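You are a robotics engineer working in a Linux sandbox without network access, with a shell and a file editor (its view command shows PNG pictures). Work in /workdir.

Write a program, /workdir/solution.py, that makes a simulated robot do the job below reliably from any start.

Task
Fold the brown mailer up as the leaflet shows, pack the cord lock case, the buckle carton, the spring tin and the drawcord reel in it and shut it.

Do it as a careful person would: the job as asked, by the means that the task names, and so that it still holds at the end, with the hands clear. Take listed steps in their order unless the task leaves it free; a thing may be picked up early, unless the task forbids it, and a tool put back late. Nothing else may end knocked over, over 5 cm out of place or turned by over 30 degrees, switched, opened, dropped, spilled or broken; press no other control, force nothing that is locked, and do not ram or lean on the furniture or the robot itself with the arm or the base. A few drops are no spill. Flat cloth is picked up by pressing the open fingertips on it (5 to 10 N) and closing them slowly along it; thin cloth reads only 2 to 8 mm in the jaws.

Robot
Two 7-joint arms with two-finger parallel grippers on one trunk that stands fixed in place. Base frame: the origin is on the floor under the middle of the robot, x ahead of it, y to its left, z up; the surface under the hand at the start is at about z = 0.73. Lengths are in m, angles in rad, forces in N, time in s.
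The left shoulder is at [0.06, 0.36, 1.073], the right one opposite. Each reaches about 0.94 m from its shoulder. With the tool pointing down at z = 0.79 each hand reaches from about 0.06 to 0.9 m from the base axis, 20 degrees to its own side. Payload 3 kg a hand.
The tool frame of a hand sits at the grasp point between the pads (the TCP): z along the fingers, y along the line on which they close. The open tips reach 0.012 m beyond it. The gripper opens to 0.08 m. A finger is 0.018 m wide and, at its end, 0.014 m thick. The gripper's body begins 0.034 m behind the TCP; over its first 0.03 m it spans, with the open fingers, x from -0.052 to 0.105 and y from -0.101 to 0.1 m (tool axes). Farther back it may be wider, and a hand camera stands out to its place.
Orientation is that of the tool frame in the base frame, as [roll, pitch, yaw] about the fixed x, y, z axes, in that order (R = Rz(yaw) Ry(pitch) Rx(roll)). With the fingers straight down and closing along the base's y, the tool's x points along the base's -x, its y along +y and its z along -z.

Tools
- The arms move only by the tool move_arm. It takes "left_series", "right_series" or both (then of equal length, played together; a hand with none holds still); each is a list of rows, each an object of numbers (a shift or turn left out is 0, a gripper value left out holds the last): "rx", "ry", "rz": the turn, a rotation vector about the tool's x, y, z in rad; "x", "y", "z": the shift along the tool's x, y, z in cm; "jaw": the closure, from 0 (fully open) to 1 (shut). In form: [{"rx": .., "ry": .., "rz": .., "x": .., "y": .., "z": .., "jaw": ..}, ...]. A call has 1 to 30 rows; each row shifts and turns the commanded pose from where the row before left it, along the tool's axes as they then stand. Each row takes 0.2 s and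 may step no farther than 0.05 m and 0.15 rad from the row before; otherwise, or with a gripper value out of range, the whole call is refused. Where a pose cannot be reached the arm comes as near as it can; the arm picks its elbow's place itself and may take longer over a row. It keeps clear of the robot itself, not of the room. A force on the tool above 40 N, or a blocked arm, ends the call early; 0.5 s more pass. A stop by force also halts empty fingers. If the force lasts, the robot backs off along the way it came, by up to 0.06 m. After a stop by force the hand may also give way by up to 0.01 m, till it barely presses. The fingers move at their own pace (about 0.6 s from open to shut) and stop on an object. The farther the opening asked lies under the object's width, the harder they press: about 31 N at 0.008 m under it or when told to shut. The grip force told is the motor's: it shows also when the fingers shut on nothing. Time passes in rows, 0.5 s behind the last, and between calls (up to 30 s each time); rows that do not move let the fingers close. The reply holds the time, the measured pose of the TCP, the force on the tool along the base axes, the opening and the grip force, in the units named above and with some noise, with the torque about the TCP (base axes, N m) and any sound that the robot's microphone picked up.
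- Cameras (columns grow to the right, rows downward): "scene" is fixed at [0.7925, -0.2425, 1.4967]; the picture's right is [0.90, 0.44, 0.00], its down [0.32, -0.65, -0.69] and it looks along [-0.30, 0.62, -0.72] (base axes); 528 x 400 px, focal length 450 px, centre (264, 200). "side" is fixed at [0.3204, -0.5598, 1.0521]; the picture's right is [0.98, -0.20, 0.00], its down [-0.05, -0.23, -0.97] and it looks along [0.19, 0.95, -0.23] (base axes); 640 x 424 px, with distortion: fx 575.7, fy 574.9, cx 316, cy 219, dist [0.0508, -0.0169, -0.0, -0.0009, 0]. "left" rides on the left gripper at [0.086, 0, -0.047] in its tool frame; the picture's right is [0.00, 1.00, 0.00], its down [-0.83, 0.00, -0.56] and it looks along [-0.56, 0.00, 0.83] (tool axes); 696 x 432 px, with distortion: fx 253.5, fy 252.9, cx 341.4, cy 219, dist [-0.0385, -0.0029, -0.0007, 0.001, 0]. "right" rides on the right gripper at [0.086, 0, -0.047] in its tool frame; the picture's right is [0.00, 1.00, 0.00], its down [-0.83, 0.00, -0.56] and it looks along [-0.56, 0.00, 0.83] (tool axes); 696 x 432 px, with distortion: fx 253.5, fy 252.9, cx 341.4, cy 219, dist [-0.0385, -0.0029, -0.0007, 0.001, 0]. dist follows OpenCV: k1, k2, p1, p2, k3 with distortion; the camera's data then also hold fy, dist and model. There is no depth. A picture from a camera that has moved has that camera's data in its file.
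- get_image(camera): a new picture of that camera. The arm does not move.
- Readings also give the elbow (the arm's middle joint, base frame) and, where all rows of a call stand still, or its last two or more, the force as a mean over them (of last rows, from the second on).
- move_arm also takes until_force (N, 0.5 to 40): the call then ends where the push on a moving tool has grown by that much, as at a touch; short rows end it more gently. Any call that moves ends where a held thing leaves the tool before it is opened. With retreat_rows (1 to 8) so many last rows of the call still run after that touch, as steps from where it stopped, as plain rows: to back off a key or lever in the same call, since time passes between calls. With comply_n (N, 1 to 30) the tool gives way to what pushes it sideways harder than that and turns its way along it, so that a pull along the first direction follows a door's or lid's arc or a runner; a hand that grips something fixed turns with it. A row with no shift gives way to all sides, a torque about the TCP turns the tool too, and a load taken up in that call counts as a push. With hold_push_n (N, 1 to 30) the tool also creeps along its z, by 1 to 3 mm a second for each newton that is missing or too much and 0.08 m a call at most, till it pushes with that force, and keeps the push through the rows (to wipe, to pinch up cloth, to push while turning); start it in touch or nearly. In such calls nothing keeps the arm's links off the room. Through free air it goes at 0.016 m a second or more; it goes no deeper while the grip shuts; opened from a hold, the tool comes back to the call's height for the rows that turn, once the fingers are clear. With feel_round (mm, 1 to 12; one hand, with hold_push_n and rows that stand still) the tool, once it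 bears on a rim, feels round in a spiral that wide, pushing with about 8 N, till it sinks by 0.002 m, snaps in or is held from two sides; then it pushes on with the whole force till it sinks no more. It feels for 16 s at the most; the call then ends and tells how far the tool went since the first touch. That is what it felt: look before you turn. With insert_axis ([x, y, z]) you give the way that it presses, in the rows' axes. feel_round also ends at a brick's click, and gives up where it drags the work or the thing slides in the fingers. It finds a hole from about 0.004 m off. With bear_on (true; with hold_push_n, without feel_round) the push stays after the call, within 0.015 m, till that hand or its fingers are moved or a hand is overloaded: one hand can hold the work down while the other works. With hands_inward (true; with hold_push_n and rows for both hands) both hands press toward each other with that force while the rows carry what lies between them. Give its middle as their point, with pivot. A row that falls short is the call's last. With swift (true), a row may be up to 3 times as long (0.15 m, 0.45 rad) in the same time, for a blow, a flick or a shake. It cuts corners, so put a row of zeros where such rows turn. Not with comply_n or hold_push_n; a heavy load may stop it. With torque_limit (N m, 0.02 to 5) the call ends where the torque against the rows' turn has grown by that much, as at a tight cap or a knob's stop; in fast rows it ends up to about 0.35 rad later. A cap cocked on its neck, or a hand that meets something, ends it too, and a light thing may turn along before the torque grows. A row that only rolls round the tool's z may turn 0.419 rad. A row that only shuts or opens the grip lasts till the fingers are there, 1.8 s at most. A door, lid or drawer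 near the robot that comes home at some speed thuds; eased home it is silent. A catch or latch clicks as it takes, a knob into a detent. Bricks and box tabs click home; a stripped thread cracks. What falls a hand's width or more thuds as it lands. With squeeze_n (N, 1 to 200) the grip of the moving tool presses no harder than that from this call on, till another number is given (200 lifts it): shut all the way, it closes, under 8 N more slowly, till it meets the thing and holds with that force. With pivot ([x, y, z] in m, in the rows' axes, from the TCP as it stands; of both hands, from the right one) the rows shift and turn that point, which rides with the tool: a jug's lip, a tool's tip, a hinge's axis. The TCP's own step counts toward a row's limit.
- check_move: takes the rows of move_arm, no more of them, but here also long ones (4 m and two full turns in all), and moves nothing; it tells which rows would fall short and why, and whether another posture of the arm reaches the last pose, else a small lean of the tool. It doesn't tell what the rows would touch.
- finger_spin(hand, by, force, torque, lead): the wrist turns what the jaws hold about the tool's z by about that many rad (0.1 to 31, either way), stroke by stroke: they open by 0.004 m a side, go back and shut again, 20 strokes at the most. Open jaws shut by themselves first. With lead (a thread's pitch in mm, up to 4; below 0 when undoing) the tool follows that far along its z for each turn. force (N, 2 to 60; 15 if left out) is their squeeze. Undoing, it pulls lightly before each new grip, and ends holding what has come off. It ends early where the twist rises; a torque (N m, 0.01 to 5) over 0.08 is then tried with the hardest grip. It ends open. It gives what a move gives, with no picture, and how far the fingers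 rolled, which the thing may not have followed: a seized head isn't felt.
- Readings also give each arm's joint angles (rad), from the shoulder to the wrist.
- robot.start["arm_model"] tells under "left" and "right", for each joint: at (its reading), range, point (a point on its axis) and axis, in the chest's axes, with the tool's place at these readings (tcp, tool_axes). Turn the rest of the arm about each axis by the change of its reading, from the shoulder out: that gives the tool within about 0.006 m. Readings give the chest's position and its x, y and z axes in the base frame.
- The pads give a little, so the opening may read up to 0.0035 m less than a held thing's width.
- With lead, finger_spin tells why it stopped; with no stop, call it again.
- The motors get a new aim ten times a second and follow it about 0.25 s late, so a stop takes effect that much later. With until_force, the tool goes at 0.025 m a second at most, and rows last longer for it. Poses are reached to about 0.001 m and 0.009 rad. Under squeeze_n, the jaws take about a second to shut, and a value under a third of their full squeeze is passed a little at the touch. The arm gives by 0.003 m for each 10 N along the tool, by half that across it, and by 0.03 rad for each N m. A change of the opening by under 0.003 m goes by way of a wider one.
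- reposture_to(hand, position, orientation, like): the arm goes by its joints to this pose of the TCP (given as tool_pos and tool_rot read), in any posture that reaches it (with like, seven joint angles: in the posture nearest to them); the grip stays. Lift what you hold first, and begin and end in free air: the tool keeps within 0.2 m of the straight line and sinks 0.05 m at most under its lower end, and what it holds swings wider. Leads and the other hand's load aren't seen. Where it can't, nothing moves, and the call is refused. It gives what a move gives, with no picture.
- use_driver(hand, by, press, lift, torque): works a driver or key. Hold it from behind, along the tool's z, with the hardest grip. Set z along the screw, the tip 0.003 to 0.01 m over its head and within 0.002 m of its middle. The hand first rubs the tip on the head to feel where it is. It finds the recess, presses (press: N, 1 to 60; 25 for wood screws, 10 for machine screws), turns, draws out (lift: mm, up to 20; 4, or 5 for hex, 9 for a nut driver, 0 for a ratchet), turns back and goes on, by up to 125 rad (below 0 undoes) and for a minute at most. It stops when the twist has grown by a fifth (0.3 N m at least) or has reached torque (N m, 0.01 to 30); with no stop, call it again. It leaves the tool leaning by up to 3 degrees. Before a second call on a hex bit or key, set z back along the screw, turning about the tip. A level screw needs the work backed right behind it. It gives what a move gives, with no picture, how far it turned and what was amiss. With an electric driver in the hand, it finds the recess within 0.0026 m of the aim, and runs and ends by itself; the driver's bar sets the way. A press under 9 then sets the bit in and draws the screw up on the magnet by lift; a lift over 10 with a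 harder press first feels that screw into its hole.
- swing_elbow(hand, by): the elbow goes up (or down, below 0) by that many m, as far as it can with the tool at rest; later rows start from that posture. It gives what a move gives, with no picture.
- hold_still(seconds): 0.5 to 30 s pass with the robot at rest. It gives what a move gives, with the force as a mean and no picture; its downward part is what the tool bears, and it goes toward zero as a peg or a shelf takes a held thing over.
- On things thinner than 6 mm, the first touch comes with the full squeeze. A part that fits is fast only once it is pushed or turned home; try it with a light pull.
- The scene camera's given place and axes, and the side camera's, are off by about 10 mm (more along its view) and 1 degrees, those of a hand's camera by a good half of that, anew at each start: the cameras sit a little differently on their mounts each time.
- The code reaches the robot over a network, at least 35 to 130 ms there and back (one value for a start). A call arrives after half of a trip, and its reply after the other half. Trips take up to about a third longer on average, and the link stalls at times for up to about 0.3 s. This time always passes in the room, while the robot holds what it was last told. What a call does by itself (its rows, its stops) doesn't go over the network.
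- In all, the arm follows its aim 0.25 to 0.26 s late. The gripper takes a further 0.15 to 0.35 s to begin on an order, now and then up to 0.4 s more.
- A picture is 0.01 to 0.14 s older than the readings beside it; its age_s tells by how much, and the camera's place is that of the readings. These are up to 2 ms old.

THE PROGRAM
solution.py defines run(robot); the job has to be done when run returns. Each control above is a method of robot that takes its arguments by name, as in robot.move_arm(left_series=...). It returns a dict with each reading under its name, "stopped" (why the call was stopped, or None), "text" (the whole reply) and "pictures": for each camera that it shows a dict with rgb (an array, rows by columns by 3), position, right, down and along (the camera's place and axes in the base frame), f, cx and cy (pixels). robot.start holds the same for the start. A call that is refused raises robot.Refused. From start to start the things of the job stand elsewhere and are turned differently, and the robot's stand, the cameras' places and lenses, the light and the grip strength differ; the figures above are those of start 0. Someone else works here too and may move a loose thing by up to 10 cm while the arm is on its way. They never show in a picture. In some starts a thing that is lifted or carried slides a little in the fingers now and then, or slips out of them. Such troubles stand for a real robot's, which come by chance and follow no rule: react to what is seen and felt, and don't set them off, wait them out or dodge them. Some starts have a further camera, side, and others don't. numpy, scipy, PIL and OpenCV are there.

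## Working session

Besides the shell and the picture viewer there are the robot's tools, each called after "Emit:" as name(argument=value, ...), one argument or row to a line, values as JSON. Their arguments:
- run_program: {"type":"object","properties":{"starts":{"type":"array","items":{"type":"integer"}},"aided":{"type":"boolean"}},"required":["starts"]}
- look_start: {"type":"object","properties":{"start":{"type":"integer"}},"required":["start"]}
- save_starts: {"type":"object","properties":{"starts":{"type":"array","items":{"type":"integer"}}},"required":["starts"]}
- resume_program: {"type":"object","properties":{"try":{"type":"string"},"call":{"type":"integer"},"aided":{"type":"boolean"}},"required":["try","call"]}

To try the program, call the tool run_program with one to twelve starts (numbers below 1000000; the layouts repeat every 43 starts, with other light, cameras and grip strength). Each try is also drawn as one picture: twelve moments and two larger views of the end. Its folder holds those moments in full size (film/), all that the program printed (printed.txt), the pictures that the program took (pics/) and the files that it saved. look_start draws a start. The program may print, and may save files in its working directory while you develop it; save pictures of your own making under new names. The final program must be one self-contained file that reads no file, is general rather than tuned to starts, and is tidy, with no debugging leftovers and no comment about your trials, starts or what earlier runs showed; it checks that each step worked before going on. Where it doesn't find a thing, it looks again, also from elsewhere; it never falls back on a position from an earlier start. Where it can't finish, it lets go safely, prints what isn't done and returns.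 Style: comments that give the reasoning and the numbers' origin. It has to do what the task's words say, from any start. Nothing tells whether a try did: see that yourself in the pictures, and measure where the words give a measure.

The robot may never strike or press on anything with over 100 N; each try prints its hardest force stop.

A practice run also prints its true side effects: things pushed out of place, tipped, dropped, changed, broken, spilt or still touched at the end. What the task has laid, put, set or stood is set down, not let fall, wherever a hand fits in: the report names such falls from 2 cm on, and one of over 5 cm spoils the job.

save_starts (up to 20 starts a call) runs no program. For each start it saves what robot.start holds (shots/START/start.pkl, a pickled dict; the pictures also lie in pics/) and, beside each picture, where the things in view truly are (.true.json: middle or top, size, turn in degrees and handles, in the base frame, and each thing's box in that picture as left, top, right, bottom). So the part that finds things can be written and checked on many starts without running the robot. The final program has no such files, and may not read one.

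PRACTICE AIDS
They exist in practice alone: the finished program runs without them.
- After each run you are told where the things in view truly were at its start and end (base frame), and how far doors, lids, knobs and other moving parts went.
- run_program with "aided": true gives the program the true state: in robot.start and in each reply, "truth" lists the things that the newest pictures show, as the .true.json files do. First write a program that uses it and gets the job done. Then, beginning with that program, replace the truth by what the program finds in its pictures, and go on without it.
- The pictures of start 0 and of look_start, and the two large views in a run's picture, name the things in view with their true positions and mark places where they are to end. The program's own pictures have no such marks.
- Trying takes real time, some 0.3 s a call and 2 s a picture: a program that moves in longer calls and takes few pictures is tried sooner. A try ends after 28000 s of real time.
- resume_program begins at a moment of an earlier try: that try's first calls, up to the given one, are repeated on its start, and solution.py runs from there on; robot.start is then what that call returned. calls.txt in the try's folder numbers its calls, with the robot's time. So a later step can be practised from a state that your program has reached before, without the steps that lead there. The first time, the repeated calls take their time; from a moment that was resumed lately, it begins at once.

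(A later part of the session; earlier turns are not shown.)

Emit:
run_program(
  starts=[279,285,286,287,288,289,290,291,292,293,294,295],
)

```text
start 279: the program ran to its end; ended at 703 s after 366 calls; force stops 0; side effects: none; picture: runs/107_start279/film.png
truly, at the start (base frame, m): brown mailer middle [0.497, 0.201, 0.731], turned -149.0 degrees; cord lock case middle [0.688, 0.492, 0.741], turned -38.0 degrees; brown mailer inside top [0.499, 0.198, 0.733], turned -149.0 degrees; buckle carton middle [0.588, 0.514, 0.74], turned 35.0 degrees; spring tin middle [0.555, 0.43, 0.74], turned -42.0 degrees; drawcord reel middle [0.384, 0.467, 0.74], turned 173.0 degrees; brown mailer right lid wing middle [0.494, 0.004, 0.731], turned to 0.0 degrees (shut 90.0, open 0.0); brown mailer right back ear middle [0.441, 0.072, 0.731], turned to 0.0 degrees (shut 90.0, open 0.0); brown mailer lid middle [0.582, 0.057, 0.731], turned to -0.0 degrees (shut 90.0, open 0.0); brown mailer back wall middle [0.54, 0.129, 0.731], turned to -0.0 degrees (shut 90.0, open 0.0); brown mailer tuck flap middle [0.623, -0.011, 0.731], turned to -0.0 degrees (shut 90.0, open 0.0); brown mailer right outer wall middle [0.391, 0.139, 0.731], turned to -0.0 degrees (shut 90.0, open 0.0); brown mailer right wall top middle [0.364, 0.122, 0.731], turned to 0.0 degrees (shut 90.0, open 0.0); brown mailer right inner wall middle [0.336, 0.106, 0.731], turned to 0.0 degrees (shut 90.0, open 0.0); brown mailer left lid wing middle [0.671, 0.11, 0.731], turned to 0.0 degrees (shut 90.0, open 0.0); liner ring middle [0.475, -0.215, 0.75], turned -90.0 degrees
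truly, at the end (base frame, m): brown mailer middle [0.484, 0.085, 0.731], turned -90.0 degrees; cord lock case middle [0.512, 0.106, 0.744], turned -90.0 degrees; brown mailer inside top [0.488, 0.085, 0.733], turned -90.0 degrees; buckle carton middle [0.463, 0.044, 0.743], turned -90.0 degrees; spring tin middle [0.51, 0.041, 0.743], turned 30.0 degrees; drawcord reel middle [0.459, 0.117, 0.743], turned -157.0 degrees; brown mailer left wall top middle [0.484, 0.175, 0.79], turned to 88.2 degrees (shut 90.0, open 0.0); brown mailer right wall top middle [0.483, -0.006, 0.789], turned to 93.8 degrees (shut 90.0, open 0.0); brown mailer left lid wing middle [0.49, 0.166, 0.767], turned to 92.6 degrees (shut 90.0, open 0.0); brown mailer left outer wall middle [0.484, 0.178, 0.761], turned to 89.5 degrees (shut 90.0, open 0.0); brown mailer right lid wing middle [0.489, 0.004, 0.767], turned to 94.4 degrees (shut 90.0, open 0.0); brown mailer left inner wall middle [0.484, 0.171, 0.761], turned to 91.1 degrees (shut 90.0, open 0.0); brown mailer right outer wall middle [0.483, -0.009, 0.761], turned to 89.5 degrees (shut 90.0, open 0.0); brown mailer left back ear middle [0.517, 0.175, 0.761], turned to 89.4 degrees (shut 90.0, open 0.0); brown mailer left front ear middle [0.453, 0.175, 0.759], turned to 89.5 degrees (shut 90.0, open 0.0); brown mailer right inner wall middle [0.483, -0.002, 0.761], turned to 85.5 degrees (shut 90.0, open 0.0)
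truly, parts that move: brown mailer right lid wing turns from 90 (shut) to 0 (open) degrees: 0 at the start, -1 to 172 on the way, 94.4 at the end; brown mailer right back ear turns from 90 (shut) to 0 (open) degrees: 0 at the start, 0 to 142.8 on the way, 89.5 at the end; brown mailer lid turns from 90 (shut) to 0 (open) degrees: -0 at the start, -0.6 to 95.8 on the way, 95.8 at the end; brown mailer back wall turns from 90 (shut) to 0 (open) degrees: -0 at the start, -0.1 to 91.3 on the way, 85.3 at the end; brown mailer tuck flap turns from 90 (shut) to 0 (open) degrees: -0 at the start, -2.3 to 103.3 on the way, 83.1 at the end; brown mailer right outer wall turns from 90 (shut) to 0 (open) degrees: -0 at the start, -0 to 91.5 on the way, 89.5 at the end; brown mailer right wall top turns from 90 (shut) to 0 (open) degrees: 0 at the start, -0.5 to 97.1 on the way, 93.8 at the end; brown mailer right inner wall turns from 90 (shut) to 0 (open) degrees: 0 at the start, 0 to 101.1 on the way, 85.5 at the end
The mailer is folded, packed and shut.

start 285: the program ran to its end; ended at 732 s after 368 calls; force stops 0; side effects: none; picture: runs/107_start285/film.png
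truly, at the start (base frame, m): brown mailer middle [0.461, 0.129, 0.731], turned -147.0 degrees; cord lock case middle [0.576, 0.405, 0.741], turned 103.0 degrees; brown mailer inside top [0.463, 0.125, 0.733], turned -147.0 degrees; buckle carton middle [0.705, 0.43, 0.74], turned -157.0 degrees; spring tin middle [0.438, 0.526, 0.74], turned 109.0 degrees; drawcord reel middle [0.464, 0.341, 0.74], turned 166.0 degrees; brown mailer back wall middle [0.507, 0.057, 0.731], turned to -0.0 degrees (shut 90.0, open 0.0); brown mailer lid middle [0.551, -0.013, 0.731], turned to -0.0 degrees (shut 90.0, open 0.0); brown mailer right back ear middle [0.41, -0.003, 0.731], turned to 0.0 degrees (shut 90.0, open 0.0); brown mailer right lid wing middle [0.465, -0.069, 0.731], turned to 0.0 degrees (shut 90.0, open 0.0); brown mailer left back ear middle [0.602, 0.12, 0.731], turned to 0.0 degrees (shut 90.0, open 0.0); brown mailer left lid wing middle [0.639, 0.042, 0.731], turned to 0.0 degrees (shut 90.0, open 0.0); brown mailer tuck flap middle [0.594, -0.079, 0.731], turned to -0.0 degrees (shut 90.0, open 0.0); brown mailer right outer wall middle [0.358, 0.063, 0.731], turned to -0.0 degrees (shut 90.0, open 0.0); brown mailer left outer wall middle [0.564, 0.195, 0.731], turned to -0.0 degrees (shut 90.0, open 0.0); brown mailer right wall top middle [0.331, 0.045, 0.731], turned to 0.0 degrees (shut 90.0, open 0.0)
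truly, at the end (base frame, m): brown mailer middle [0.472, 0.086, 0.731], turned -92.0 degrees; cord lock case middle [0.502, 0.108, 0.744], turned -92.0 degrees; brown mailer inside top [0.476, 0.086, 0.733], turned -92.0 degrees; buckle carton middle [0.45, 0.047, 0.743], turned -92.0 degrees; spring tin middle [0.498, 0.043, 0.743], turned 25.0 degrees; drawcord reel middle [0.448, 0.12, 0.743], turned 44.0 degrees; brown mailer left wall top middle [0.474, 0.176, 0.79], turned to 87.0 degrees (shut 90.0, open 0.0); brown mailer right wall top middle [0.469, -0.004, 0.79], turned to 82.4 degrees (shut 90.0, open 0.0); brown mailer left lid wing middle [0.481, 0.166, 0.767], turned to 93.9 degrees (shut 90.0, open 0.0); brown mailer left outer wall middle [0.475, 0.179, 0.761], turned to 89.5 degrees (shut 90.0, open 0.0); brown mailer right lid wing middle [0.476, 0.005, 0.767], turned to 94.5 degrees (shut 90.0, open 0.0); brown mailer left inner wall middle [0.474, 0.172, 0.761], turned to 92.2 degrees (shut 90.0, open 0.0); brown mailer right outer wall middle [0.468, -0.008, 0.761], turned to 89.5 degrees (shut 90.0, open 0.0); brown mailer left front ear middle [0.443, 0.177, 0.76], turned to 89.5 degrees (shut 90.0, open 0.0); brown mailer left back ear middle [0.508, 0.175, 0.761], turned to 89.4 degrees (shut 90.0, open 0.0); brown mailer right inner wall middle [0.469, 0.0, 0.762], turned to 96.8 degrees (shut 90.0, open 0.0)
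truly, parts that move: brown mailer back wall turns from 90 (shut) to 0 (open) degrees: -0 at the start, -0.1 to 91.3 on the way, 84.4 at the end; brown mailer lid turns from 90 (shut) to 0 (open) degrees: -0 at the start, -0.6 to 96.4 on the way, 96.4 at the end; brown mailer right back ear turns from 90 (shut) to 0 (open) degrees: 0 at the start, 0 to 144.3 on the way, 89.5 at the end; brown mailer right lid wing turns from 90 (shut) to 0 (open) degrees: 0 at the start, -0.7 to 172 on the way, 94.5 at the end; brown mailer left back ear turns from 90 (shut) to 0 (open) degrees: 0 at the start, 0 to 146.2 on the way, 89.4 at the end; brown mailer left lid wing turns from 90 (shut) to 0 (open) degrees: 0 at the start, -0.7 to 172 on the way, 93.9 at the end; brown mailer tuck flap turns from 90 (shut) to 0 (open) degrees: -0 at the start, -2.3 to 98.3 on the way, 82.4 at the end; brown mailer right outer wall turns from 90 (shut) to 0 (open) degrees: -0 at the start, -0 to 93.9 on the way, 89.5 at the end
The mailer is folded, packed and shut.

start 286: the program ran to its end; ended at 728 s after 381 calls; force stops 0; side effects: none; picture: runs/107_start286/film.png
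truly, at the start (base frame, m): brown mailer middle [0.497, 0.129, 0.731], turned -98.0 degrees; cord lock case middle [0.805, 0.358, 0.741], turned -27.0 degrees; brown mailer inside top [0.501, 0.129, 0.733], turned -98.0 degrees; buckle carton middle [0.703, 0.343, 0.74], turned 112.0 degrees; spring tin middle [0.662, 0.424, 0.74], turned 115.0 degrees; drawcord reel middle [0.606, 0.29, 0.74], turned -55.0 degrees; brown mailer right back ear middle [0.565, 0.005, 0.731], turned to 0.0 degrees (shut 90.0, open 0.0); brown mailer right outer wall middle [0.481, 0.008, 0.731], turned to -0.0 degrees (shut 90.0, open 0.0); brown mailer back wall middle [0.581, 0.118, 0.731], turned to -0.0 degrees (shut 90.0, open 0.0); brown mailer right lid wing middle [0.65, 0.004, 0.731], turned to 0.0 degrees (shut 90.0, open 0.0); brown mailer right wall top middle [0.477, -0.024, 0.731], turned to 0.0 degrees (shut 90.0, open 0.0); brown mailer right inner wall middle [0.472, -0.056, 0.731], turned to 0.0 degrees (shut 90.0, open 0.0); brown mailer lid middle [0.663, 0.107, 0.731], turned to -0.0 degrees (shut 90.0, open 0.0); brown mailer left front ear middle [0.43, 0.253, 0.731], turned to -0.0 degrees (shut 90.0, open 0.0); brown mailer right front ear middle [0.4, 0.027, 0.731], turned to -0.0 degrees (shut 90.0, open 0.0); brown mailer left inner wall middle [0.522, 0.314, 0.731], turned to 0.0 degrees (shut 90.0, open 0.0)
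truly, at the end (base frame, m): brown mailer middle [0.48, 0.035, 0.731], turned -90.0 degrees; cord lock case middle [0.51, 0.056, 0.744], turned 90.0 degrees; brown mailer inside top [0.484, 0.035, 0.733], turned -90.0 degrees; buckle carton middle [0.458, -0.007, 0.743], turned 90.0 degrees; spring tin middle [0.509, -0.005, 0.743], turned 93.0 degrees; drawcord reel middle [0.457, 0.068, 0.743], turned 36.0 degrees; brown mailer left wall top middle [0.479, 0.125, 0.79], turned to 86.3 degrees (shut 90.0, open 0.0); brown mailer right wall top middle [0.48, -0.056, 0.79], turned to 82.2 degrees (shut 90.0, open 0.0); brown mailer left lid wing middle [0.486, 0.115, 0.767], turned to 93.6 degrees (shut 90.0, open 0.0); brown mailer left outer wall middle [0.479, 0.128, 0.761], turned to 89.5 degrees (shut 90.0, open 0.0); brown mailer left inner wall middle [0.479, 0.121, 0.761], turned to 93.0 degrees (shut 90.0, open 0.0); brown mailer right lid wing middle [0.487, -0.046, 0.767], turned to 92.8 degrees (shut 90.0, open 0.0); brown mailer left back ear middle [0.513, 0.125, 0.761], turned to 89.4 degrees (shut 90.0, open 0.0); brown mailer right outer wall middle [0.48, -0.059, 0.761], turned to 89.5 degrees (shut 90.0, open 0.0); brown mailer left front ear middle [0.448, 0.125, 0.76], turned to 89.5 degrees (shut 90.0, open 0.0); brown mailer right inner wall middle [0.48, -0.052, 0.762], turned to 97.1 degrees (shut 90.0, open 0.0)
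truly, parts that move: brown mailer right back ear turns from 90 (shut) to 0 (open) degrees: 0 at the start, 0 to 143.9 on the way, 89.5 at the end; brown mailer right outer wall turns from 90 (shut) to 0 (open) degrees: -0 at the start, -0 to 94 on the way, 89.5 at the end; brown mailer back wall turns from 90 (shut) to 0 (open) degrees: -0 at the start, -0.1 to 91.3 on the way, 84.3 at the end; brown mailer right lid wing turns from 90 (shut) to 0 (open) degrees: 0 at the start, 0 to 172 on the way, 92.8 at the end; brown mailer right wall top turns from 90 (shut) to 0 (open) degrees: 0 at the start, -0.5 to 90.6 on the way, 82.2 at the end; brown mailer right inner wall turns from 90 (shut) to 0 (open) degrees: 0 at the start, 0 to 110.6 on the way, 97.1 at the end; brown mailer lid turns from 90 (shut) to 0 (open) degrees: -0 at the start, -0 to 96.6 on the way, 96.5 at the end; brown mailer left front ear turns from 90 (shut) to 0 (open) degrees: -0 at the start, -0 to 118.9 on the way, 89.5 at the end
The mailer is folded, packed and shut.

start 287: the program ran to its end; ended at 785 s after 426 calls; force stops 0; side effects: none; picture: runs/107_start287/film.png
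truly, at the start (base frame, m): brown mailer middle [0.566, 0.079, 0.731], turned -153.0 degrees; cord lock case middle [0.705, 0.359, 0.741], turned 50.0 degrees; brown mailer inside top [0.568, 0.076, 0.733], turned -153.0 degrees; buckle carton middle [0.577, 0.421, 0.74], turned -59.0 degrees; spring tin middle [0.496, 0.293, 0.74], turned 66.0 degrees; drawcord reel middle [0.411, 0.261, 0.74], turned -17.0 degrees; brown mailer back wall middle [0.605, 0.004, 0.731], turned to -0.0 degrees (shut 90.0, open 0.0); brown mailer right back ear middle [0.503, -0.047, 0.731], turned to 0.0 degrees (shut 90.0, open 0.0); brown mailer right outer wall middle [0.457, 0.023, 0.731], turned to -0.0 degrees (shut 90.0, open 0.0); brown mailer right wall top middle [0.429, 0.008, 0.731], turned to 0.0 degrees (shut 90.0, open 0.0); brown mailer right lid wing middle [0.552, -0.118, 0.731], turned to 0.0 degrees (shut 90.0, open 0.0); brown mailer lid middle [0.643, -0.069, 0.731], turned to -0.0 degrees (shut 90.0, open 0.0); brown mailer right inner wall middle [0.4, -0.007, 0.731], turned to 0.0 degrees (shut 90.0, open 0.0); brown mailer front wall middle [0.527, 0.154, 0.731], turned to 0.0 degrees (shut 90.0, open 0.0); brown mailer right front ear middle [0.426, 0.1, 0.731], turned to -0.0 degrees (shut 90.0, open 0.0); brown mailer left back ear middle [0.706, 0.058, 0.731], turned to 0.0 degrees (shut 90.0, open 0.0)
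truly, at the end (base frame, m): brown mailer middle [0.478, 0.034, 0.731], turned -90.0 degrees; cord lock case middle [0.507, 0.057, 0.744], turned 90.0 degrees; brown mailer inside top [0.482, 0.034, 0.733], turned -90.0 degrees; buckle carton middle [0.456, -0.007, 0.743], turned 90.0 degrees; spring tin middle [0.505, -0.01, 0.743], turned -4.0 degrees; drawcord reel middle [0.453, 0.067, 0.743], turned 7.0 degrees; brown mailer left wall top middle [0.477, 0.124, 0.79], turned to 86.8 degrees (shut 90.0, open 0.0); brown mailer right wall top middle [0.478, -0.057, 0.789], turned to 93.5 degrees (shut 90.0, open 0.0); brown mailer left lid wing middle [0.482, 0.115, 0.768], turned to 92.9 degrees (shut 90.0, open 0.0); brown mailer right lid wing middle [0.483, -0.047, 0.768], turned to 94.1 degrees (shut 90.0, open 0.0); brown mailer left outer wall middle [0.477, 0.127, 0.761], turned to 89.5 degrees (shut 90.0, open 0.0); brown mailer right outer wall middle [0.478, -0.06, 0.761], turned to 89.5 degrees (shut 90.0, open 0.0); brown mailer left inner wall middle [0.477, 0.12, 0.761], turned to 92.5 degrees (shut 90.0, open 0.0); brown mailer left back ear middle [0.51, 0.124, 0.761], turned to 89.4 degrees (shut 90.0, open 0.0); brown mailer right inner wall middle [0.478, -0.053, 0.761], turned to 85.8 degrees (shut 90.0, open 0.0); brown mailer right back ear middle [0.511, -0.056, 0.761], turned to 89.4 degrees (shut 90.0, open 0.0)
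truly, parts that move: brown mailer back wall turns from 90 (shut) to 0 (open) degrees: -0 at the start, -0.1 to 91.3 on the way, 86 at the end; brown mailer right back ear turns from 90 (shut) to 0 (open) degrees: 0 at the start, 0 to 143.9 on the way, 89.4 at the end; brown mailer right outer wall turns from 90 (shut) to 0 (open) degrees: -0 at the start, -0.1 to 92.5 on the way, 89.5 at the end; brown mailer right wall top turns from 90 (shut) to 0 (open) degrees: 0 at the start, -0.4 to 97.1 on the way, 93.5 at the end; brown mailer right lid wing turns from 90 (shut) to 0 (open) degrees: 0 at the start, -0.6 to 172 on the way, 94.1 at the end; brown mailer lid turns from 90 (shut) to 0 (open) degrees: -0 at the start, -0.4 to 94.3 on the way, 94.2 at the end; brown mailer right inner wall turns from 90 (shut) to 0 (open) degrees: 0 at the start, 0 to 104.6 on the way, 85.8 at the end; brown mailer front wall turns from 90 (shut) to 0 (open) degrees: 0 at the start, 0 to 124.6 on the way, 89.1 at the end
making room: the drawcord reel is not in the jaws
packing the buckle carton: stopped in row 16 (left hand): the held thing left the tool; the commanded pose is now the measured one
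The mailer is folded, packed and shut.

start 288: the program ran to its end; ended at 733 s after 380 calls; force stops 0; side effects: none; picture: runs/107_start288/film.png
truly, at the start (base frame, m): brown mailer middle [0.456, 0.084, 0.731], turned -53.0 degrees; cord lock case middle [0.478, 0.472, 0.741], turned 26.0 degrees; brown mailer inside top [0.459, 0.086, 0.733], turned -53.0 degrees; buckle carton middle [0.675, 0.452, 0.74], turned -149.0 degrees; spring tin middle [0.458, 0.327, 0.74], turned -102.0 degrees; drawcord reel middle [0.588, 0.461, 0.74], turned 84.0 degrees; brown mailer back wall middle [0.524, 0.134, 0.731], turned to -0.0 degrees (shut 90.0, open 0.0); brown mailer right back ear middle [0.591, 0.041, 0.731], turned to 0.0 degrees (shut 90.0, open 0.0); brown mailer lid middle [0.59, 0.184, 0.731], turned to -0.0 degrees (shut 90.0, open 0.0); brown mailer right lid wing middle [0.652, 0.101, 0.731], turned to 0.0 degrees (shut 90.0, open 0.0); brown mailer right outer wall middle [0.529, -0.015, 0.731], turned to -0.0 degrees (shut 90.0, open 0.0); brown mailer right wall top middle [0.548, -0.041, 0.731], turned to 0.0 degrees (shut 90.0, open 0.0); brown mailer left back ear middle [0.455, 0.225, 0.731], turned to 0.0 degrees (shut 90.0, open 0.0); brown mailer right inner wall middle [0.567, -0.066, 0.731], turned to 0.0 degrees (shut 90.0, open 0.0); brown mailer tuck flap middle [0.654, 0.231, 0.731], turned to -0.0 degrees (shut 90.0, open 0.0); brown mailer left lid wing middle [0.529, 0.267, 0.731], turned to 0.0 degrees (shut 90.0, open 0.0)
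truly, at the end (base frame, m): brown mailer middle [0.47, 0.087, 0.731], turned -88.0 degrees; cord lock case middle [0.499, 0.11, 0.744], turned 92.0 degrees; brown mailer inside top [0.474, 0.087, 0.733], turned -88.0 degrees; buckle carton middle [0.448, 0.046, 0.743], turned 92.0 degrees; spring tin middle [0.499, 0.042, 0.743], turned -129.0 degrees; drawcord reel middle [0.444, 0.119, 0.743], turned 86.0 degrees; brown mailer left wall top middle [0.467, 0.177, 0.79], turned to 88.7 degrees (shut 90.0, open 0.0); brown mailer right wall top middle [0.473, -0.003, 0.79], turned to 82.6 degrees (shut 90.0, open 0.0); brown mailer left lid wing middle [0.468, 0.167, 0.768], turned to 94.5 degrees (shut 90.0, open 0.0); brown mailer left outer wall middle [0.467, 0.181, 0.761], turned to 89.5 degrees (shut 90.0, open 0.0); brown mailer left inner wall middle [0.467, 0.173, 0.761], turned to 90.6 degrees (shut 90.0, open 0.0); brown mailer left back ear middle [0.498, 0.178, 0.759], turned to 89.5 degrees (shut 90.0, open 0.0); brown mailer left front ear middle [0.436, 0.176, 0.759], turned to 89.5 degrees (shut 90.0, open 0.0); brown mailer right lid wing middle [0.473, 0.006, 0.767], turned to 93.3 degrees (shut 90.0, open 0.0); brown mailer right outer wall middle [0.473, -0.006, 0.761], turned to 89.6 degrees (shut 90.0, open 0.0); brown mailer right inner wall middle [0.473, 0.001, 0.762], turned to 96.7 degrees (shut 90.0, open 0.0)
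truly, parts that move: brown mailer back wall turns from 90 (shut) to 0 (open) degrees: -0 at the start, -0 to 91.3 on the way, 90.8 at the end; brown mailer right back ear turns from 90 (shut) to 0 (open) degrees: 0 at the start, 0 to 144.7 on the way, 89.5 at the end; brown mailer lid turns from 90 (shut) to 0 (open) degrees: -0 at the start, -0.5 to 90.1 on the way, 90.1 at the end; brown mailer right lid wing turns from 90 (shut) to 0 (open) degrees: 0 at the start, -1.5 to 172 on the way, 93.3 at the end; brown mailer right outer wall turns from 90 (shut) to 0 (open) degrees: -0 at the start, -0 to 93.3 on the way, 89.6 at the end; brown mailer right wall top turns from 90 (shut) to 0 (open) degrees: 0 at the start, -0.4 to 98 on the way, 82.6 at the end; brown mailer left back ear turns from 90 (shut) to 0 (open) degrees: 0 at the start, -0.1 to 147.2 on the way, 89.5 at the end; brown mailer right inner wall turns from 90 (shut) to 0 (open) degrees: 0 at the start, 0 to 110.8 on the way, 96.7 at the end
The mailer is folded, packed and shut.

start 289: the program ran to its end; ended at 781 s after 422 calls; force stops 0; side effects: none; picture: runs/107_start289/film.png
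truly, at the start (base frame, m): brown mailer middle [0.478, 0.167, 0.731], turned -109.0 degrees; cord lock case middle [0.567, 0.458, 0.741], turned 35.0 degrees; brown mailer inside top [0.482, 0.165, 0.733], turned -109.0 degrees; buckle carton middle [0.443, 0.401, 0.74], turned -32.0 degrees; spring tin middle [0.836, 0.487, 0.74], turned -15.0 degrees; drawcord reel middle [0.682, 0.458, 0.74], turned -93.0 degrees; brown mailer right back ear middle [0.519, 0.031, 0.731], turned to 0.0 degrees (shut 90.0, open 0.0); brown mailer left front ear middle [0.437, 0.302, 0.731], turned to -0.0 degrees (shut 90.0, open 0.0); brown mailer right wall top middle [0.427, 0.02, 0.731], turned to 0.0 degrees (shut 90.0, open 0.0); brown mailer right outer wall middle [0.438, 0.051, 0.731], turned to -0.0 degrees (shut 90.0, open 0.0); brown mailer right inner wall middle [0.417, -0.01, 0.731], turned to 0.0 degrees (shut 90.0, open 0.0); brown mailer left inner wall middle [0.54, 0.343, 0.731], turned to 0.0 degrees (shut 90.0, open 0.0); brown mailer right lid wing middle [0.603, 0.014, 0.731], turned to 0.0 degrees (shut 90.0, open 0.0); brown mailer left wall top middle [0.529, 0.313, 0.731], turned to 0.0 degrees (shut 90.0, open 0.0); brown mailer right front ear middle [0.362, 0.086, 0.731], turned to -0.0 degrees (shut 90.0, open 0.0); brown mailer back wall middle [0.558, 0.139, 0.731], turned to -0.0 degrees (shut 90.0, open 0.0)
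truly, at the end (base frame, m): brown mailer middle [0.487, 0.082, 0.731], turned -90.0 degrees; cord lock case middle [0.517, 0.103, 0.744], turned 90.0 degrees; brown mailer inside top [0.491, 0.082, 0.733], turned -90.0 degrees; buckle carton middle [0.464, 0.039, 0.743], turned -90.0 degrees; spring tin middle [0.514, 0.039, 0.743], turned -171.0 degrees; drawcord reel middle [0.465, 0.114, 0.743], turned -4.0 degrees; brown mailer right wall top middle [0.487, -0.008, 0.79], turned to 87.4 degrees (shut 90.0, open 0.0); brown mailer left wall top middle [0.488, 0.172, 0.79], turned to 88.3 degrees (shut 90.0, open 0.0); brown mailer right lid wing middle [0.493, 0.001, 0.768], turned to 92.8 degrees (shut 90.0, open 0.0); brown mailer left lid wing middle [0.494, 0.163, 0.768], turned to 92.6 degrees (shut 90.0, open 0.0); brown mailer right outer wall middle [0.487, -0.012, 0.761], turned to 89.5 degrees (shut 90.0, open 0.0); brown mailer left outer wall middle [0.488, 0.176, 0.761], turned to 89.5 degrees (shut 90.0, open 0.0); brown mailer right inner wall middle [0.487, -0.004, 0.761], turned to 91.9 degrees (shut 90.0, open 0.0); brown mailer left inner wall middle [0.488, 0.168, 0.761], turned to 91.0 degrees (shut 90.0, open 0.0); brown mailer right front ear middle [0.456, -0.008, 0.759], turned to 89.5 degrees (shut 90.0, open 0.0); brown mailer right back ear middle [0.521, -0.008, 0.761], turned to 89.4 degrees (shut 90.0, open 0.0)
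truly, parts that move: brown mailer right back ear turns from 90 (shut) to 0 (open) degrees: 0 at the start, 0 to 145.8 on the way, 89.4 at the end; brown mailer left front ear turns from 90 (shut) to 0 (open) degrees: -0 at the start, -0 to 90 on the way, 89.5 at the end; brown mailer right wall top turns from 90 (shut) to 0 (open) degrees: 0 at the start, -0.5 to 98.3 on the way, 87.4 at the end; brown mailer right outer wall turns from 90 (shut) to 0 (open) degrees: -0 at the start, -0 to 91.8 on the way, 89.5 at the end; brown mailer right inner wall turns from 90 (shut) to 0 (open) degrees: 0 at the start, 0 to 105.3 on the way, 91.9 at the end; brown mailer left inner wall turns from 90 (shut) to 0 (open) degrees: 0 at the start, 0 to 108.6 on the way, 91 at the end; brown mailer right lid wing turns from 90 (shut) to 0 (open) degrees: 0 at the start, -1.5 to 172 on the way, 92.8 at the end; brown mailer left wall top turns from 90 (shut) to 0 (open) degrees: 0 at the start, 0 to 89.2 on the way, 88.3 at the end
bending the back crease: it found no way there; nothing moved
packing the spring tin: stopped in row 3 (left hand): the held thing left the tool; the commanded pose is now the measured one
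packing the cord lock case: stopped in row 3 (left hand): the held thing left the tool; the commanded pose is now the measured one
The mailer is folded, packed and shut.

start 290: the program ran to its end; ended at 750 s after 389 calls; force stops 0; side effects: none; picture: runs/107_start290/film.png
truly, at the start (base frame, m): brown mailer middle [0.492, 0.031, 0.731], turned -87.0 degrees; cord lock case middle [0.503, 0.357, 0.741], turned 1.0 degrees; brown mailer inside top [0.496, 0.031, 0.733], turned -87.0 degrees; buckle carton middle [0.627, 0.461, 0.74], turned 169.0 degrees; spring tin middle [0.719, 0.369, 0.74], turned -40.0 degrees; drawcord reel middle [0.644, 0.325, 0.74], turned 139.0 degrees; brown mailer right front ear middle [0.414, -0.087, 0.731], turned to -0.0 degrees (shut 90.0, open 0.0); brown mailer front wall middle [0.408, 0.027, 0.731], turned to 0.0 degrees (shut 90.0, open 0.0); brown mailer right outer wall middle [0.498, -0.091, 0.731], turned to -0.0 degrees (shut 90.0, open 0.0); brown mailer right wall top middle [0.499, -0.123, 0.731], turned to 0.0 degrees (shut 90.0, open 0.0); brown mailer right inner wall middle [0.501, -0.155, 0.731], turned to 0.0 degrees (shut 90.0, open 0.0); brown mailer right back ear middle [0.581, -0.079, 0.731], turned to 0.0 degrees (shut 90.0, open 0.0); brown mailer left front ear middle [0.404, 0.142, 0.731], turned to -0.0 degrees (shut 90.0, open 0.0); brown mailer back wall middle [0.577, 0.035, 0.731], turned to -0.0 degrees (shut 90.0, open 0.0); brown mailer left outer wall middle [0.487, 0.154, 0.731], turned to -0.0 degrees (shut 90.0, open 0.0); brown mailer left inner wall middle [0.484, 0.218, 0.731], turned to 0.0 degrees (shut 90.0, open 0.0)
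truly, at the end (base frame, m): brown mailer middle [0.482, 0.029, 0.731], turned -87.0 degrees; cord lock case middle [0.509, 0.053, 0.744], turned -87.0 degrees; brown mailer inside top [0.486, 0.029, 0.733], turned -87.0 degrees; buckle carton middle [0.461, -0.013, 0.743], turned 93.0 degrees; spring tin middle [0.511, -0.012, 0.743], turned 90.0 degrees; drawcord reel middle [0.453, 0.06, 0.743], turned -158.0 degrees; brown mailer left wall top middle [0.478, 0.119, 0.79], turned to 87.0 degrees (shut 90.0, open 0.0); brown mailer right wall top middle [0.486, -0.061, 0.789], turned to 91.6 degrees (shut 90.0, open 0.0); brown mailer left lid wing middle [0.484, 0.109, 0.768], turned to 95.5 degrees (shut 90.0, open 0.0); brown mailer left outer wall middle [0.477, 0.123, 0.761], turned to 89.5 degrees (shut 90.0, open 0.0); brown mailer right lid wing middle [0.491, -0.052, 0.768], turned to 92.7 degrees (shut 90.0, open 0.0); brown mailer left back ear middle [0.511, 0.121, 0.761], turned to 89.4 degrees (shut 90.0, open 0.0); brown mailer left inner wall middle [0.478, 0.115, 0.761], turned to 92.3 degrees (shut 90.0, open 0.0); brown mailer right outer wall middle [0.486, -0.064, 0.761], turned to 89.5 degrees (shut 90.0, open 0.0); brown mailer left front ear middle [0.446, 0.118, 0.76], turned to 89.5 degrees (shut 90.0, open 0.0); brown mailer right inner wall middle [0.486, -0.057, 0.761], turned to 87.7 degrees (shut 90.0, open 0.0)
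truly, parts that move: brown mailer right front ear turns from 90 (shut) to 0 (open) degrees: -0 at the start, -0 to 93.1 on the way, 89.5 at the end; brown mailer front wall turns from 90 (shut) to 0 (open) degrees: 0 at the start, 0 to 123.9 on the way, 89.2 at the end; brown mailer right outer wall turns from 90 (shut) to 0 (open) degrees: -0 at the start, -0.5 to 91.4 on the way, 89.5 at the end; brown mailer right wall top turns from 90 (shut) to 0 (open) degrees: 0 at the start, -0.5 to 96.9 on the way, 91.6 at the end; brown mailer right inner wall turns from 90 (shut) to 0 (open) degrees: 0 at the start, 0 to 104.8 on the way, 87.7 at the end; brown mailer right back ear turns from 90 (shut) to 0 (open) degrees: 0 at the start, 0 to 144.5 on the way, 89.5 at the end; brown mailer left front ear turns from 90 (shut) to 0 (open) degrees: -0 at the start, -0 to 90 on the way, 89.5 at the end; brown mailer back wall turns from 90 (shut) to 0 (open) degrees: -0 at the start, -0.1 to 91.3 on the way, 84.9 at the end
packing the spring tin: the spring tin is not in the jaws
The mailer is folded, packed and shut.

start 291: the program ran to its end; ended at 711 s after 368 calls; force stops 0; side effects: none; picture: runs/107_start291/film.png
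truly, at the start (base frame, m): brown mailer middle [0.571, 0.129, 0.731], turned -99.0 degrees; cord lock case middle [0.45, 0.462, 0.741], turned 117.0 degrees; brown mailer inside top [0.575, 0.128, 0.733], turned -99.0 degrees; buckle carton middle [0.74, 0.52, 0.74], turned -62.0 degrees; spring tin middle [0.596, 0.581, 0.74], turned -74.0 degrees; drawcord reel middle [0.556, 0.419, 0.74], turned -71.0 degrees; brown mailer right front ear middle [0.471, 0.028, 0.731], turned to -0.0 degrees (shut 90.0, open 0.0); brown mailer front wall middle [0.488, 0.141, 0.731], turned to 0.0 degrees (shut 90.0, open 0.0); brown mailer left inner wall middle [0.599, 0.313, 0.731], turned to 0.0 degrees (shut 90.0, open 0.0); brown mailer left front ear middle [0.506, 0.254, 0.731], turned to -0.0 degrees (shut 90.0, open 0.0); brown mailer right outer wall middle [0.552, 0.007, 0.731], turned to -0.0 degrees (shut 90.0, open 0.0); brown mailer right wall top middle [0.548, -0.025, 0.731], turned to 0.0 degrees (shut 90.0, open 0.0); brown mailer left wall top middle [0.594, 0.282, 0.731], turned to 0.0 degrees (shut 90.0, open 0.0); brown mailer right inner wall middle [0.543, -0.056, 0.731], turned to 0.0 degrees (shut 90.0, open 0.0); brown mailer left outer wall middle [0.589, 0.25, 0.731], turned to -0.0 degrees (shut 90.0, open 0.0); liner ring middle [0.525, -0.165, 0.75], turned -90.0 degrees
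truly, at the end (base frame, m): brown mailer middle [0.487, 0.131, 0.731], turned -89.0 degrees; cord lock case middle [0.515, 0.154, 0.744], turned 91.0 degrees; brown mailer inside top [0.491, 0.132, 0.733], turned -89.0 degrees; buckle carton middle [0.468, 0.09, 0.743], turned -88.0 degrees; spring tin middle [0.515, 0.089, 0.743], turned -35.0 degrees; drawcord reel middle [0.459, 0.164, 0.743], turned -40.0 degrees; brown mailer left wall top middle [0.485, 0.222, 0.79], turned to 88.7 degrees (shut 90.0, open 0.0); brown mailer right wall top middle [0.489, 0.041, 0.789], turned to 93.8 degrees (shut 90.0, open 0.0); brown mailer left lid wing middle [0.489, 0.212, 0.767], turned to 94.6 degrees (shut 90.0, open 0.0); brown mailer left outer wall middle [0.485, 0.225, 0.761], turned to 89.5 degrees (shut 90.0, open 0.0); brown mailer right lid wing middle [0.493, 0.051, 0.767], turned to 94.1 degrees (shut 90.0, open 0.0); brown mailer right outer wall middle [0.49, 0.038, 0.761], turned to 89.5 degrees (shut 90.0, open 0.0); brown mailer left inner wall middle [0.485, 0.218, 0.761], turned to 90.6 degrees (shut 90.0, open 0.0); brown mailer left back ear middle [0.517, 0.222, 0.76], turned to 89.5 degrees (shut 90.0, open 0.0); brown mailer left front ear middle [0.453, 0.221, 0.759], turned to 89.5 degrees (shut 90.0, open 0.0); brown mailer right inner wall middle [0.489, 0.045, 0.761], turned to 85.5 degrees (shut 90.0, open 0.0)
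truly, parts that move: brown mailer right front ear turns from 90 (shut) to 0 (open) degrees: -0 at the start, -0 to 97.7 on the way, 89.5 at the end; brown mailer front wall turns from 90 (shut) to 0 (open) degrees: 0 at the start, 0 to 125 on the way, 89.2 at the end; brown mailer left inner wall turns from 90 (shut) to 0 (open) degrees: 0 at the start, 0 to 108.7 on the way, 90.6 at the end; brown mailer left front ear turns from 90 (shut) to 0 (open) degrees: -0 at the start, -0.2 to 118.4 on the way, 89.5 at the end; brown mailer right outer wall turns from 90 (shut) to 0 (open) degrees: -0 at the start, -0.1 to 93.5 on the way, 89.5 at the end; brown mailer right wall top turns from 90 (shut) to 0 (open) degrees: 0 at the start, -0.5 to 94.7 on the way, 93.8 at the end; brown mailer left wall top turns from 90 (shut) to 0 (open) degrees: 0 at the start, 0 to 89.7 on the way, 88.7 at the end; brown mailer right inner wall turns from 90 (shut) to 0 (open) degrees: 0 at the start, 0 to 103.5 on the way, 85.5 at the end
The mailer is folded, packed and shut.

start 292: the program ran to its end; ended at 850 s after 450 calls; force stops 0; side effects: none; picture: runs/107_start292/film.png
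truly, at the start (base frame, m): brown mailer middle [0.552, 0.151, 0.731], turned -81.0 degrees; cord lock case middle [0.715, 0.409, 0.741], turned 179.0 degrees; brown mailer inside top [0.556, 0.151, 0.733], turned -81.0 degrees; buckle carton middle [0.834, 0.501, 0.74], turned 147.0 degrees; spring tin middle [0.464, 0.41, 0.74], turned 83.0 degrees; drawcord reel middle [0.63, 0.496, 0.74], turned -167.0 degrees; brown mailer right outer wall middle [0.57, 0.029, 0.731], turned to -0.0 degrees (shut 90.0, open 0.0); brown mailer right wall top middle [0.575, -0.003, 0.731], turned to 0.0 degrees (shut 90.0, open 0.0); brown mailer right inner wall middle [0.579, -0.034, 0.731], turned to 0.0 degrees (shut 90.0, open 0.0); brown mailer right front ear middle [0.487, 0.025, 0.731], turned to -0.0 degrees (shut 90.0, open 0.0); brown mailer right back ear middle [0.651, 0.05, 0.731], turned to 0.0 degrees (shut 90.0, open 0.0); brown mailer front wall middle [0.469, 0.138, 0.731], turned to 0.0 degrees (shut 90.0, open 0.0); brown mailer back wall middle [0.636, 0.163, 0.731], turned to -0.0 degrees (shut 90.0, open 0.0); brown mailer right lid wing middle [0.734, 0.073, 0.731], turned to 0.0 degrees (shut 90.0, open 0.0); liner ring middle [0.575, -0.215, 0.75], turned -90.0 degrees; brown mailer lid middle [0.717, 0.175, 0.731], turned to -0.0 degrees (shut 90.0, open 0.0)
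truly, at the end (base frame, m): brown mailer middle [0.544, 0.081, 0.731], turned -90.0 degrees; cord lock case middle [0.575, 0.103, 0.744], turned 90.0 degrees; brown mailer inside top [0.548, 0.081, 0.733], turned -90.0 degrees; buckle carton middle [0.524, 0.04, 0.743], turned 90.0 degrees; spring tin middle [0.573, 0.037, 0.743], turned -2.0 degrees; drawcord reel middle [0.52, 0.113, 0.743], turned -176.0 degrees; brown mailer left wall top middle [0.544, 0.171, 0.79], turned to 88.7 degrees (shut 90.0, open 0.0); brown mailer right wall top middle [0.545, -0.009, 0.79], turned to 88.3 degrees (shut 90.0, open 0.0); brown mailer left lid wing middle [0.549, 0.162, 0.767], turned to 93.5 degrees (shut 90.0, open 0.0); brown mailer right lid wing middle [0.549, 0.001, 0.767], turned to 95.4 degrees (shut 90.0, open 0.0); brown mailer left outer wall middle [0.544, 0.175, 0.761], turned to 89.5 degrees (shut 90.0, open 0.0); brown mailer right outer wall middle [0.545, -0.012, 0.761], turned to 89.5 degrees (shut 90.0, open 0.0); brown mailer left inner wall middle [0.544, 0.167, 0.761], turned to 90.6 degrees (shut 90.0, open 0.0); brown mailer right inner wall middle [0.545, -0.005, 0.761], turned to 91.0 degrees (shut 90.0, open 0.0); brown mailer left front ear middle [0.513, 0.171, 0.759], turned to 89.5 degrees (shut 90.0, open 0.0); brown mailer right front ear middle [0.513, -0.009, 0.759], turned to 89.5 degrees (shut 90.0, open 0.0)
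truly, parts that move: brown mailer right outer wall turns from 90 (shut) to 0 (open) degrees: -0 at the start, -0.7 to 91.7 on the way, 89.5 at the end; brown mailer right wall top turns from 90 (shut) to 0 (open) degrees: 0 at the start, -0.5 to 99 on the way, 88.3 at the end; brown mailer right inner wall turns from 90 (shut) to 0 (open) degrees: 0 at the start, 0 to 110.9 on the way, 91 at the end; brown mailer right front ear turns from 90 (shut) to 0 (open) degrees: -0 at the start, -0 to 94.1 on the way, 89.5 at the end; brown mailer right back ear turns from 90 (shut) to 0 (open) degrees: 0 at the start, 0 to 145.3 on the way, 89.5 at the end; brown mailer front wall turns from 90 (shut) to 0 (open) degrees: 0 at the start, 0 to 124.9 on the way, 89.4 at the end; brown mailer back wall turns from 90 (shut) to 0 (open) degrees: -0 at the start, -0.7 to 91.3 on the way, 86.7 at the end; brown mailer right lid wing turns from 90 (shut) to 0 (open) degrees: 0 at the start, -1.5 to 172 on the way, 95.4 at the end
folding in the right ears: the right outer wall stands at 3 degrees
packing the spring tin: the spring tin is not in the jaws
packing the drawcord reel: stopped in row 12 (left hand): the held thing left the tool; the commanded pose is now the measured one
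The mailer is folded, packed and shut.

start 293: the program ran to its end; ended at 741 s after 395 calls; force stops 0; side effects: none; picture: runs/107_start293/film.png
truly, at the start (base frame, m): brown mailer middle [0.527, 0.053, 0.731], turned -159.0 degrees; cord lock case middle [0.5, 0.227, 0.741], turned -84.0 degrees; brown mailer inside top [0.528, 0.049, 0.733], turned -159.0 degrees; buckle carton middle [0.573, 0.252, 0.74], turned -70.0 degrees; spring tin middle [0.682, 0.376, 0.74], turned -75.0 degrees; drawcord reel middle [0.66, 0.48, 0.74], turned -85.0 degrees; brown mailer right back ear middle [0.45, -0.066, 0.731], turned to 0.0 degrees (shut 90.0, open 0.0); brown mailer back wall middle [0.557, -0.026, 0.731], turned to -0.0 degrees (shut 90.0, open 0.0); brown mailer right lid wing middle [0.491, -0.141, 0.731], turned to 0.0 degrees (shut 90.0, open 0.0); brown mailer right outer wall middle [0.412, 0.009, 0.731], turned to -0.0 degrees (shut 90.0, open 0.0); brown mailer right wall top middle [0.382, -0.003, 0.731], turned to 0.0 degrees (shut 90.0, open 0.0); brown mailer lid middle [0.587, -0.103, 0.731], turned to -0.0 degrees (shut 90.0, open 0.0); brown mailer right inner wall middle [0.352, -0.014, 0.731], turned to 0.0 degrees (shut 90.0, open 0.0); brown mailer right front ear middle [0.39, 0.09, 0.731], turned to -0.0 degrees (shut 90.0, open 0.0); brown mailer front wall middle [0.496, 0.132, 0.731], turned to 0.0 degrees (shut 90.0, open 0.0); brown mailer tuck flap middle [0.615, -0.177, 0.731], turned to -0.0 degrees (shut 90.0, open 0.0)
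truly, at the end (base frame, m): brown mailer middle [0.485, 0.028, 0.731], turned -88.0 degrees; cord lock case middle [0.513, 0.05, 0.744], turned -88.0 degrees; brown mailer inside top [0.489, 0.028, 0.733], turned -88.0 degrees; buckle carton middle [0.464, -0.012, 0.743], turned 92.0 degrees; spring tin middle [0.514, -0.014, 0.743], turned -69.0 degrees; drawcord reel middle [0.459, 0.059, 0.743], turned -128.0 degrees; brown mailer right wall top middle [0.488, -0.062, 0.79], turned to 83.2 degrees (shut 90.0, open 0.0); brown mailer left wall top middle [0.482, 0.118, 0.79], turned to 88.2 degrees (shut 90.0, open 0.0); brown mailer right lid wing middle [0.492, -0.053, 0.768], turned to 92.6 degrees (shut 90.0, open 0.0); brown mailer left lid wing middle [0.487, 0.109, 0.768], turned to 93.2 degrees (shut 90.0, open 0.0); brown mailer right outer wall middle [0.488, -0.066, 0.761], turned to 89.5 degrees (shut 90.0, open 0.0); brown mailer left outer wall middle [0.482, 0.121, 0.761], turned to 89.5 degrees (shut 90.0, open 0.0); brown mailer right inner wall middle [0.488, -0.058, 0.762], turned to 96.1 degrees (shut 90.0, open 0.0); brown mailer right front ear middle [0.457, -0.063, 0.759], turned to 89.5 degrees (shut 90.0, open 0.0); brown mailer left inner wall middle [0.482, 0.114, 0.761], turned to 91.1 degrees (shut 90.0, open 0.0); brown mailer right back ear middle [0.521, -0.061, 0.76], turned to 89.5 degrees (shut 90.0, open 0.0)
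truly, parts that move: brown mailer right back ear turns from 90 (shut) to 0 (open) degrees: 0 at the start, -0.2 to 145.5 on the way, 89.5 at the end; brown mailer back wall turns from 90 (shut) to 0 (open) degrees: -0 at the start, -0.1 to 91.3 on the way, 86.8 at the end; brown mailer right lid wing turns from 90 (shut) to 0 (open) degrees: 0 at the start, -2.4 to 172 on the way, 92.6 at the end; brown mailer right outer wall turns from 90 (shut) to 0 (open) degrees: -0 at the start, -0 to 92.7 on the way, 89.5 at the end; brown mailer right wall top turns from 90 (shut) to 0 (open) degrees: 0 at the start, -0.5 to 98 on the way, 83.2 at the end; brown mailer lid turns from 90 (shut) to 0 (open) degrees: -0 at the start, -4.1 to 93.4 on the way, 93.3 at the end; brown mailer right inner wall turns from 90 (shut) to 0 (open) degrees: 0 at the start, 0 to 108 on the way, 96.1 at the end; brown mailer right front ear turns from 90 (shut) to 0 (open) degrees: -0 at the start, -0 to 95.8 on the way, 89.5 at the end
The mailer is folded, packed and shut.

start 294: the program ran to its end; ended at 691 s after 357 calls; force stops 0; side effects: none; picture: runs/107_start294/film.png
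truly, at the start (base frame, m): brown mailer middle [0.588, 0.097, 0.731], turned -178.0 degrees; cord lock case middle [0.736, 0.363, 0.741], turned -5.0 degrees; brown mailer inside top [0.588, 0.093, 0.733], turned -178.0 degrees; buckle carton middle [0.549, 0.342, 0.74], turned -51.0 degrees; spring tin middle [0.674, 0.283, 0.74], turned 129.0 degrees; drawcord reel middle [0.654, 0.428, 0.74], turned 4.0 degrees; brown mailer back wall middle [0.592, 0.012, 0.731], turned to -0.0 degrees (shut 90.0, open 0.0); brown mailer left back ear middle [0.706, 0.019, 0.731], turned to 0.0 degrees (shut 90.0, open 0.0); brown mailer lid middle [0.595, -0.07, 0.731], turned to -0.0 degrees (shut 90.0, open 0.0); brown mailer left lid wing middle [0.698, -0.067, 0.731], turned to 0.0 degrees (shut 90.0, open 0.0); brown mailer left outer wall middle [0.71, 0.102, 0.731], turned to -0.0 degrees (shut 90.0, open 0.0); brown mailer left wall top middle [0.743, 0.103, 0.731], turned to 0.0 degrees (shut 90.0, open 0.0); brown mailer left inner wall middle [0.775, 0.105, 0.731], turned to 0.0 degrees (shut 90.0, open 0.0); brown mailer right back ear middle [0.477, 0.009, 0.731], turned to 0.0 degrees (shut 90.0, open 0.0); brown mailer front wall middle [0.585, 0.181, 0.731], turned to 0.0 degrees (shut 90.0, open 0.0); brown mailer tuck flap middle [0.598, -0.15, 0.731], turned to -0.0 degrees (shut 90.0, open 0.0)
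truly, at the end (base frame, m): brown mailer middle [0.48, 0.036, 0.731], turned -88.0 degrees; cord lock case middle [0.508, 0.061, 0.744], turned 92.0 degrees; brown mailer inside top [0.484, 0.036, 0.733], turned -88.0 degrees; buckle carton middle [0.458, -0.005, 0.743], turned 92.0 degrees; spring tin middle [0.507, -0.007, 0.743], turned -131.0 degrees; drawcord reel middle [0.454, 0.069, 0.743], turned -55.0 degrees; brown mailer left wall top middle [0.477, 0.126, 0.79], turned to 87.6 degrees (shut 90.0, open 0.0); brown mailer right wall top middle [0.482, -0.054, 0.79], turned to 82.8 degrees (shut 90.0, open 0.0); brown mailer left lid wing middle [0.477, 0.116, 0.768], turned to 94.9 degrees (shut 90.0, open 0.0); brown mailer left outer wall middle [0.477, 0.129, 0.761], turned to 89.5 degrees (shut 90.0, open 0.0); brown mailer right lid wing middle [0.481, -0.044, 0.768], turned to 94.7 degrees (shut 90.0, open 0.0); brown mailer left inner wall middle [0.477, 0.122, 0.761], turned to 91.7 degrees (shut 90.0, open 0.0); brown mailer right outer wall middle [0.482, -0.058, 0.761], turned to 89.6 degrees (shut 90.0, open 0.0); brown mailer right inner wall middle [0.482, -0.05, 0.762], turned to 96.5 degrees (shut 90.0, open 0.0); brown mailer left back ear middle [0.508, 0.127, 0.759], turned to 89.5 degrees (shut 90.0, open 0.0); brown mailer left front ear middle [0.445, 0.125, 0.76], turned to 89.5 degrees (shut 90.0, open 0.0)
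truly, parts that move: brown mailer back wall turns from 90 (shut) to 0 (open) degrees: -0 at the start, -0 to 91.3 on the way, 91.3 at the end; brown mailer left back ear turns from 90 (shut) to 0 (open) degrees: 0 at the start, 0 to 143.4 on the way, 89.5 at the end; brown mailer lid turns from 90 (shut) to 0 (open) degrees: -0 at the start, -2.2 to 89.4 on the way, 89.4 at the end; brown mailer left lid wing turns from 90 (shut) to 0 (open) degrees: 0 at the start, -1.4 to 172 on the way, 94.9 at the end; brown mailer left outer wall turns from 90 (shut) to 0 (open) degrees: -0 at the start, -0 to 90.4 on the way, 89.5 at the end; brown mailer left wall top turns from 90 (shut) to 0 (open) degrees: 0 at the start, 0 to 89.1 on the way, 87.6 at the end; brown mailer left inner wall turns from 90 (shut) to 0 (open) degrees: 0 at the start, 0 to 104.3 on the way, 91.7 at the end; brown mailer right back ear turns from 90 (shut) to 0 (open) degrees: 0 at the start, 0 to 144.5 on the way, 89.5 at the end
The mailer is folded, packed and shut.

start 295: the program ran to its end; ended at 724 s after 367 calls; force stops 0; side effects: none; picture: runs/107_start295/film.png
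truly, at the start (base frame, m): brown mailer middle [0.55, 0.13, 0.731], turned -69.0 degrees; cord lock case middle [0.598, 0.534, 0.741], turned -162.0 degrees; brown mailer inside top [0.554, 0.131, 0.733], turned -69.0 degrees; buckle carton middle [0.697, 0.503, 0.74], turned 7.0 degrees; spring tin middle [0.605, 0.403, 0.74], turned -105.0 degrees; drawcord reel middle [0.474, 0.512, 0.74], turned 123.0 degrees; brown mailer front wall middle [0.472, 0.099, 0.731], turned to 0.0 degrees (shut 90.0, open 0.0); brown mailer left inner wall middle [0.482, 0.304, 0.731], turned to 0.0 degrees (shut 90.0, open 0.0); brown mailer right front ear middle [0.514, -0.007, 0.731], turned to -0.0 degrees (shut 90.0, open 0.0); brown mailer left wall top middle [0.493, 0.274, 0.731], turned to 0.0 degrees (shut 90.0, open 0.0); brown mailer left front ear middle [0.431, 0.206, 0.731], turned to -0.0 degrees (shut 90.0, open 0.0); brown mailer left outer wall middle [0.505, 0.244, 0.731], turned to -0.0 degrees (shut 90.0, open 0.0); brown mailer right outer wall middle [0.595, 0.016, 0.731], turned to -0.0 degrees (shut 90.0, open 0.0); brown mailer right wall top middle [0.607, -0.014, 0.731], turned to 0.0 degrees (shut 90.0, open 0.0); liner ring middle [0.525, -0.165, 0.75], turned -90.0 degrees; brown mailer right inner wall middle [0.618, -0.044, 0.731], turned to 0.0 degrees (shut 90.0, open 0.0)
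truly, at the end (base frame, m): brown mailer middle [0.483, 0.129, 0.731], turned -88.0 degrees; cord lock case middle [0.511, 0.154, 0.744], turned 93.0 degrees; brown mailer inside top [0.487, 0.13, 0.733], turned -88.0 degrees; buckle carton middle [0.461, 0.087, 0.743], turned 92.0 degrees; spring tin middle [0.513, 0.086, 0.743], turned -71.0 degrees; drawcord reel middle [0.457, 0.16, 0.743], turned 125.0 degrees; brown mailer left wall top middle [0.48, 0.22, 0.79], turned to 90.4 degrees (shut 90.0, open 0.0); brown mailer right wall top middle [0.487, 0.039, 0.79], turned to 82.7 degrees (shut 90.0, open 0.0); brown mailer left lid wing middle [0.485, 0.21, 0.767], turned to 93.5 degrees (shut 90.0, open 0.0); brown mailer left outer wall middle [0.479, 0.223, 0.761], turned to 89.5 degrees (shut 90.0, open 0.0); brown mailer right lid wing middle [0.492, 0.049, 0.767], turned to 93.6 degrees (shut 90.0, open 0.0); brown mailer left back ear middle [0.513, 0.221, 0.761], turned to 89.4 degrees (shut 90.0, open 0.0); brown mailer left inner wall middle [0.48, 0.216, 0.761], turned to 88.9 degrees (shut 90.0, open 0.0); brown mailer right outer wall middle [0.487, 0.036, 0.761], turned to 89.5 degrees (shut 90.0, open 0.0); brown mailer right inner wall middle [0.487, 0.043, 0.762], turned to 96.6 degrees (shut 90.0, open 0.0); brown mailer left front ear middle [0.448, 0.218, 0.759], turned to 89.5 degrees (shut 90.0, open 0.0)
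truly, parts that move: brown mailer front wall turns from 90 (shut) to 0 (open) degrees: 0 at the start, 0 to 123.7 on the way, 89.2 at the end; brown mailer left inner wall turns from 90 (shut) to 0 (open) degrees: 0 at the start, 0 to 109.6 on the way, 88.9 at the end; brown mailer right front ear turns from 90 (shut) to 0 (open) degrees: -0 at the start, -0 to 93.1 on the way, 89.5 at the end; brown mailer left wall top turns from 90 (shut) to 0 (open) degrees: 0 at the start, -0.2 to 90.6 on the way, 90.4 at the end; brown mailer left front ear turns from 90 (shut) to 0 (open) degrees: -0 at the start, -0.1 to 119.2 on the way, 89.5 at the end; brown mailer left outer wall turns from 90 (shut) to 0 (open) degrees: -0 at the start, -0 to 90.4 on the way, 89.5 at the end; brown mailer right outer wall turns from 90 (shut) to 0 (open) degrees: -0 at the start, -0 to 91.4 on the way, 89.5 at the end; brown mailer right wall top turns from 90 (shut) to 0 (open) degrees: 0 at the start, -0.5 to 93.7 on the way, 82.7 at the end
The mailer is folded, packed and shut.
```

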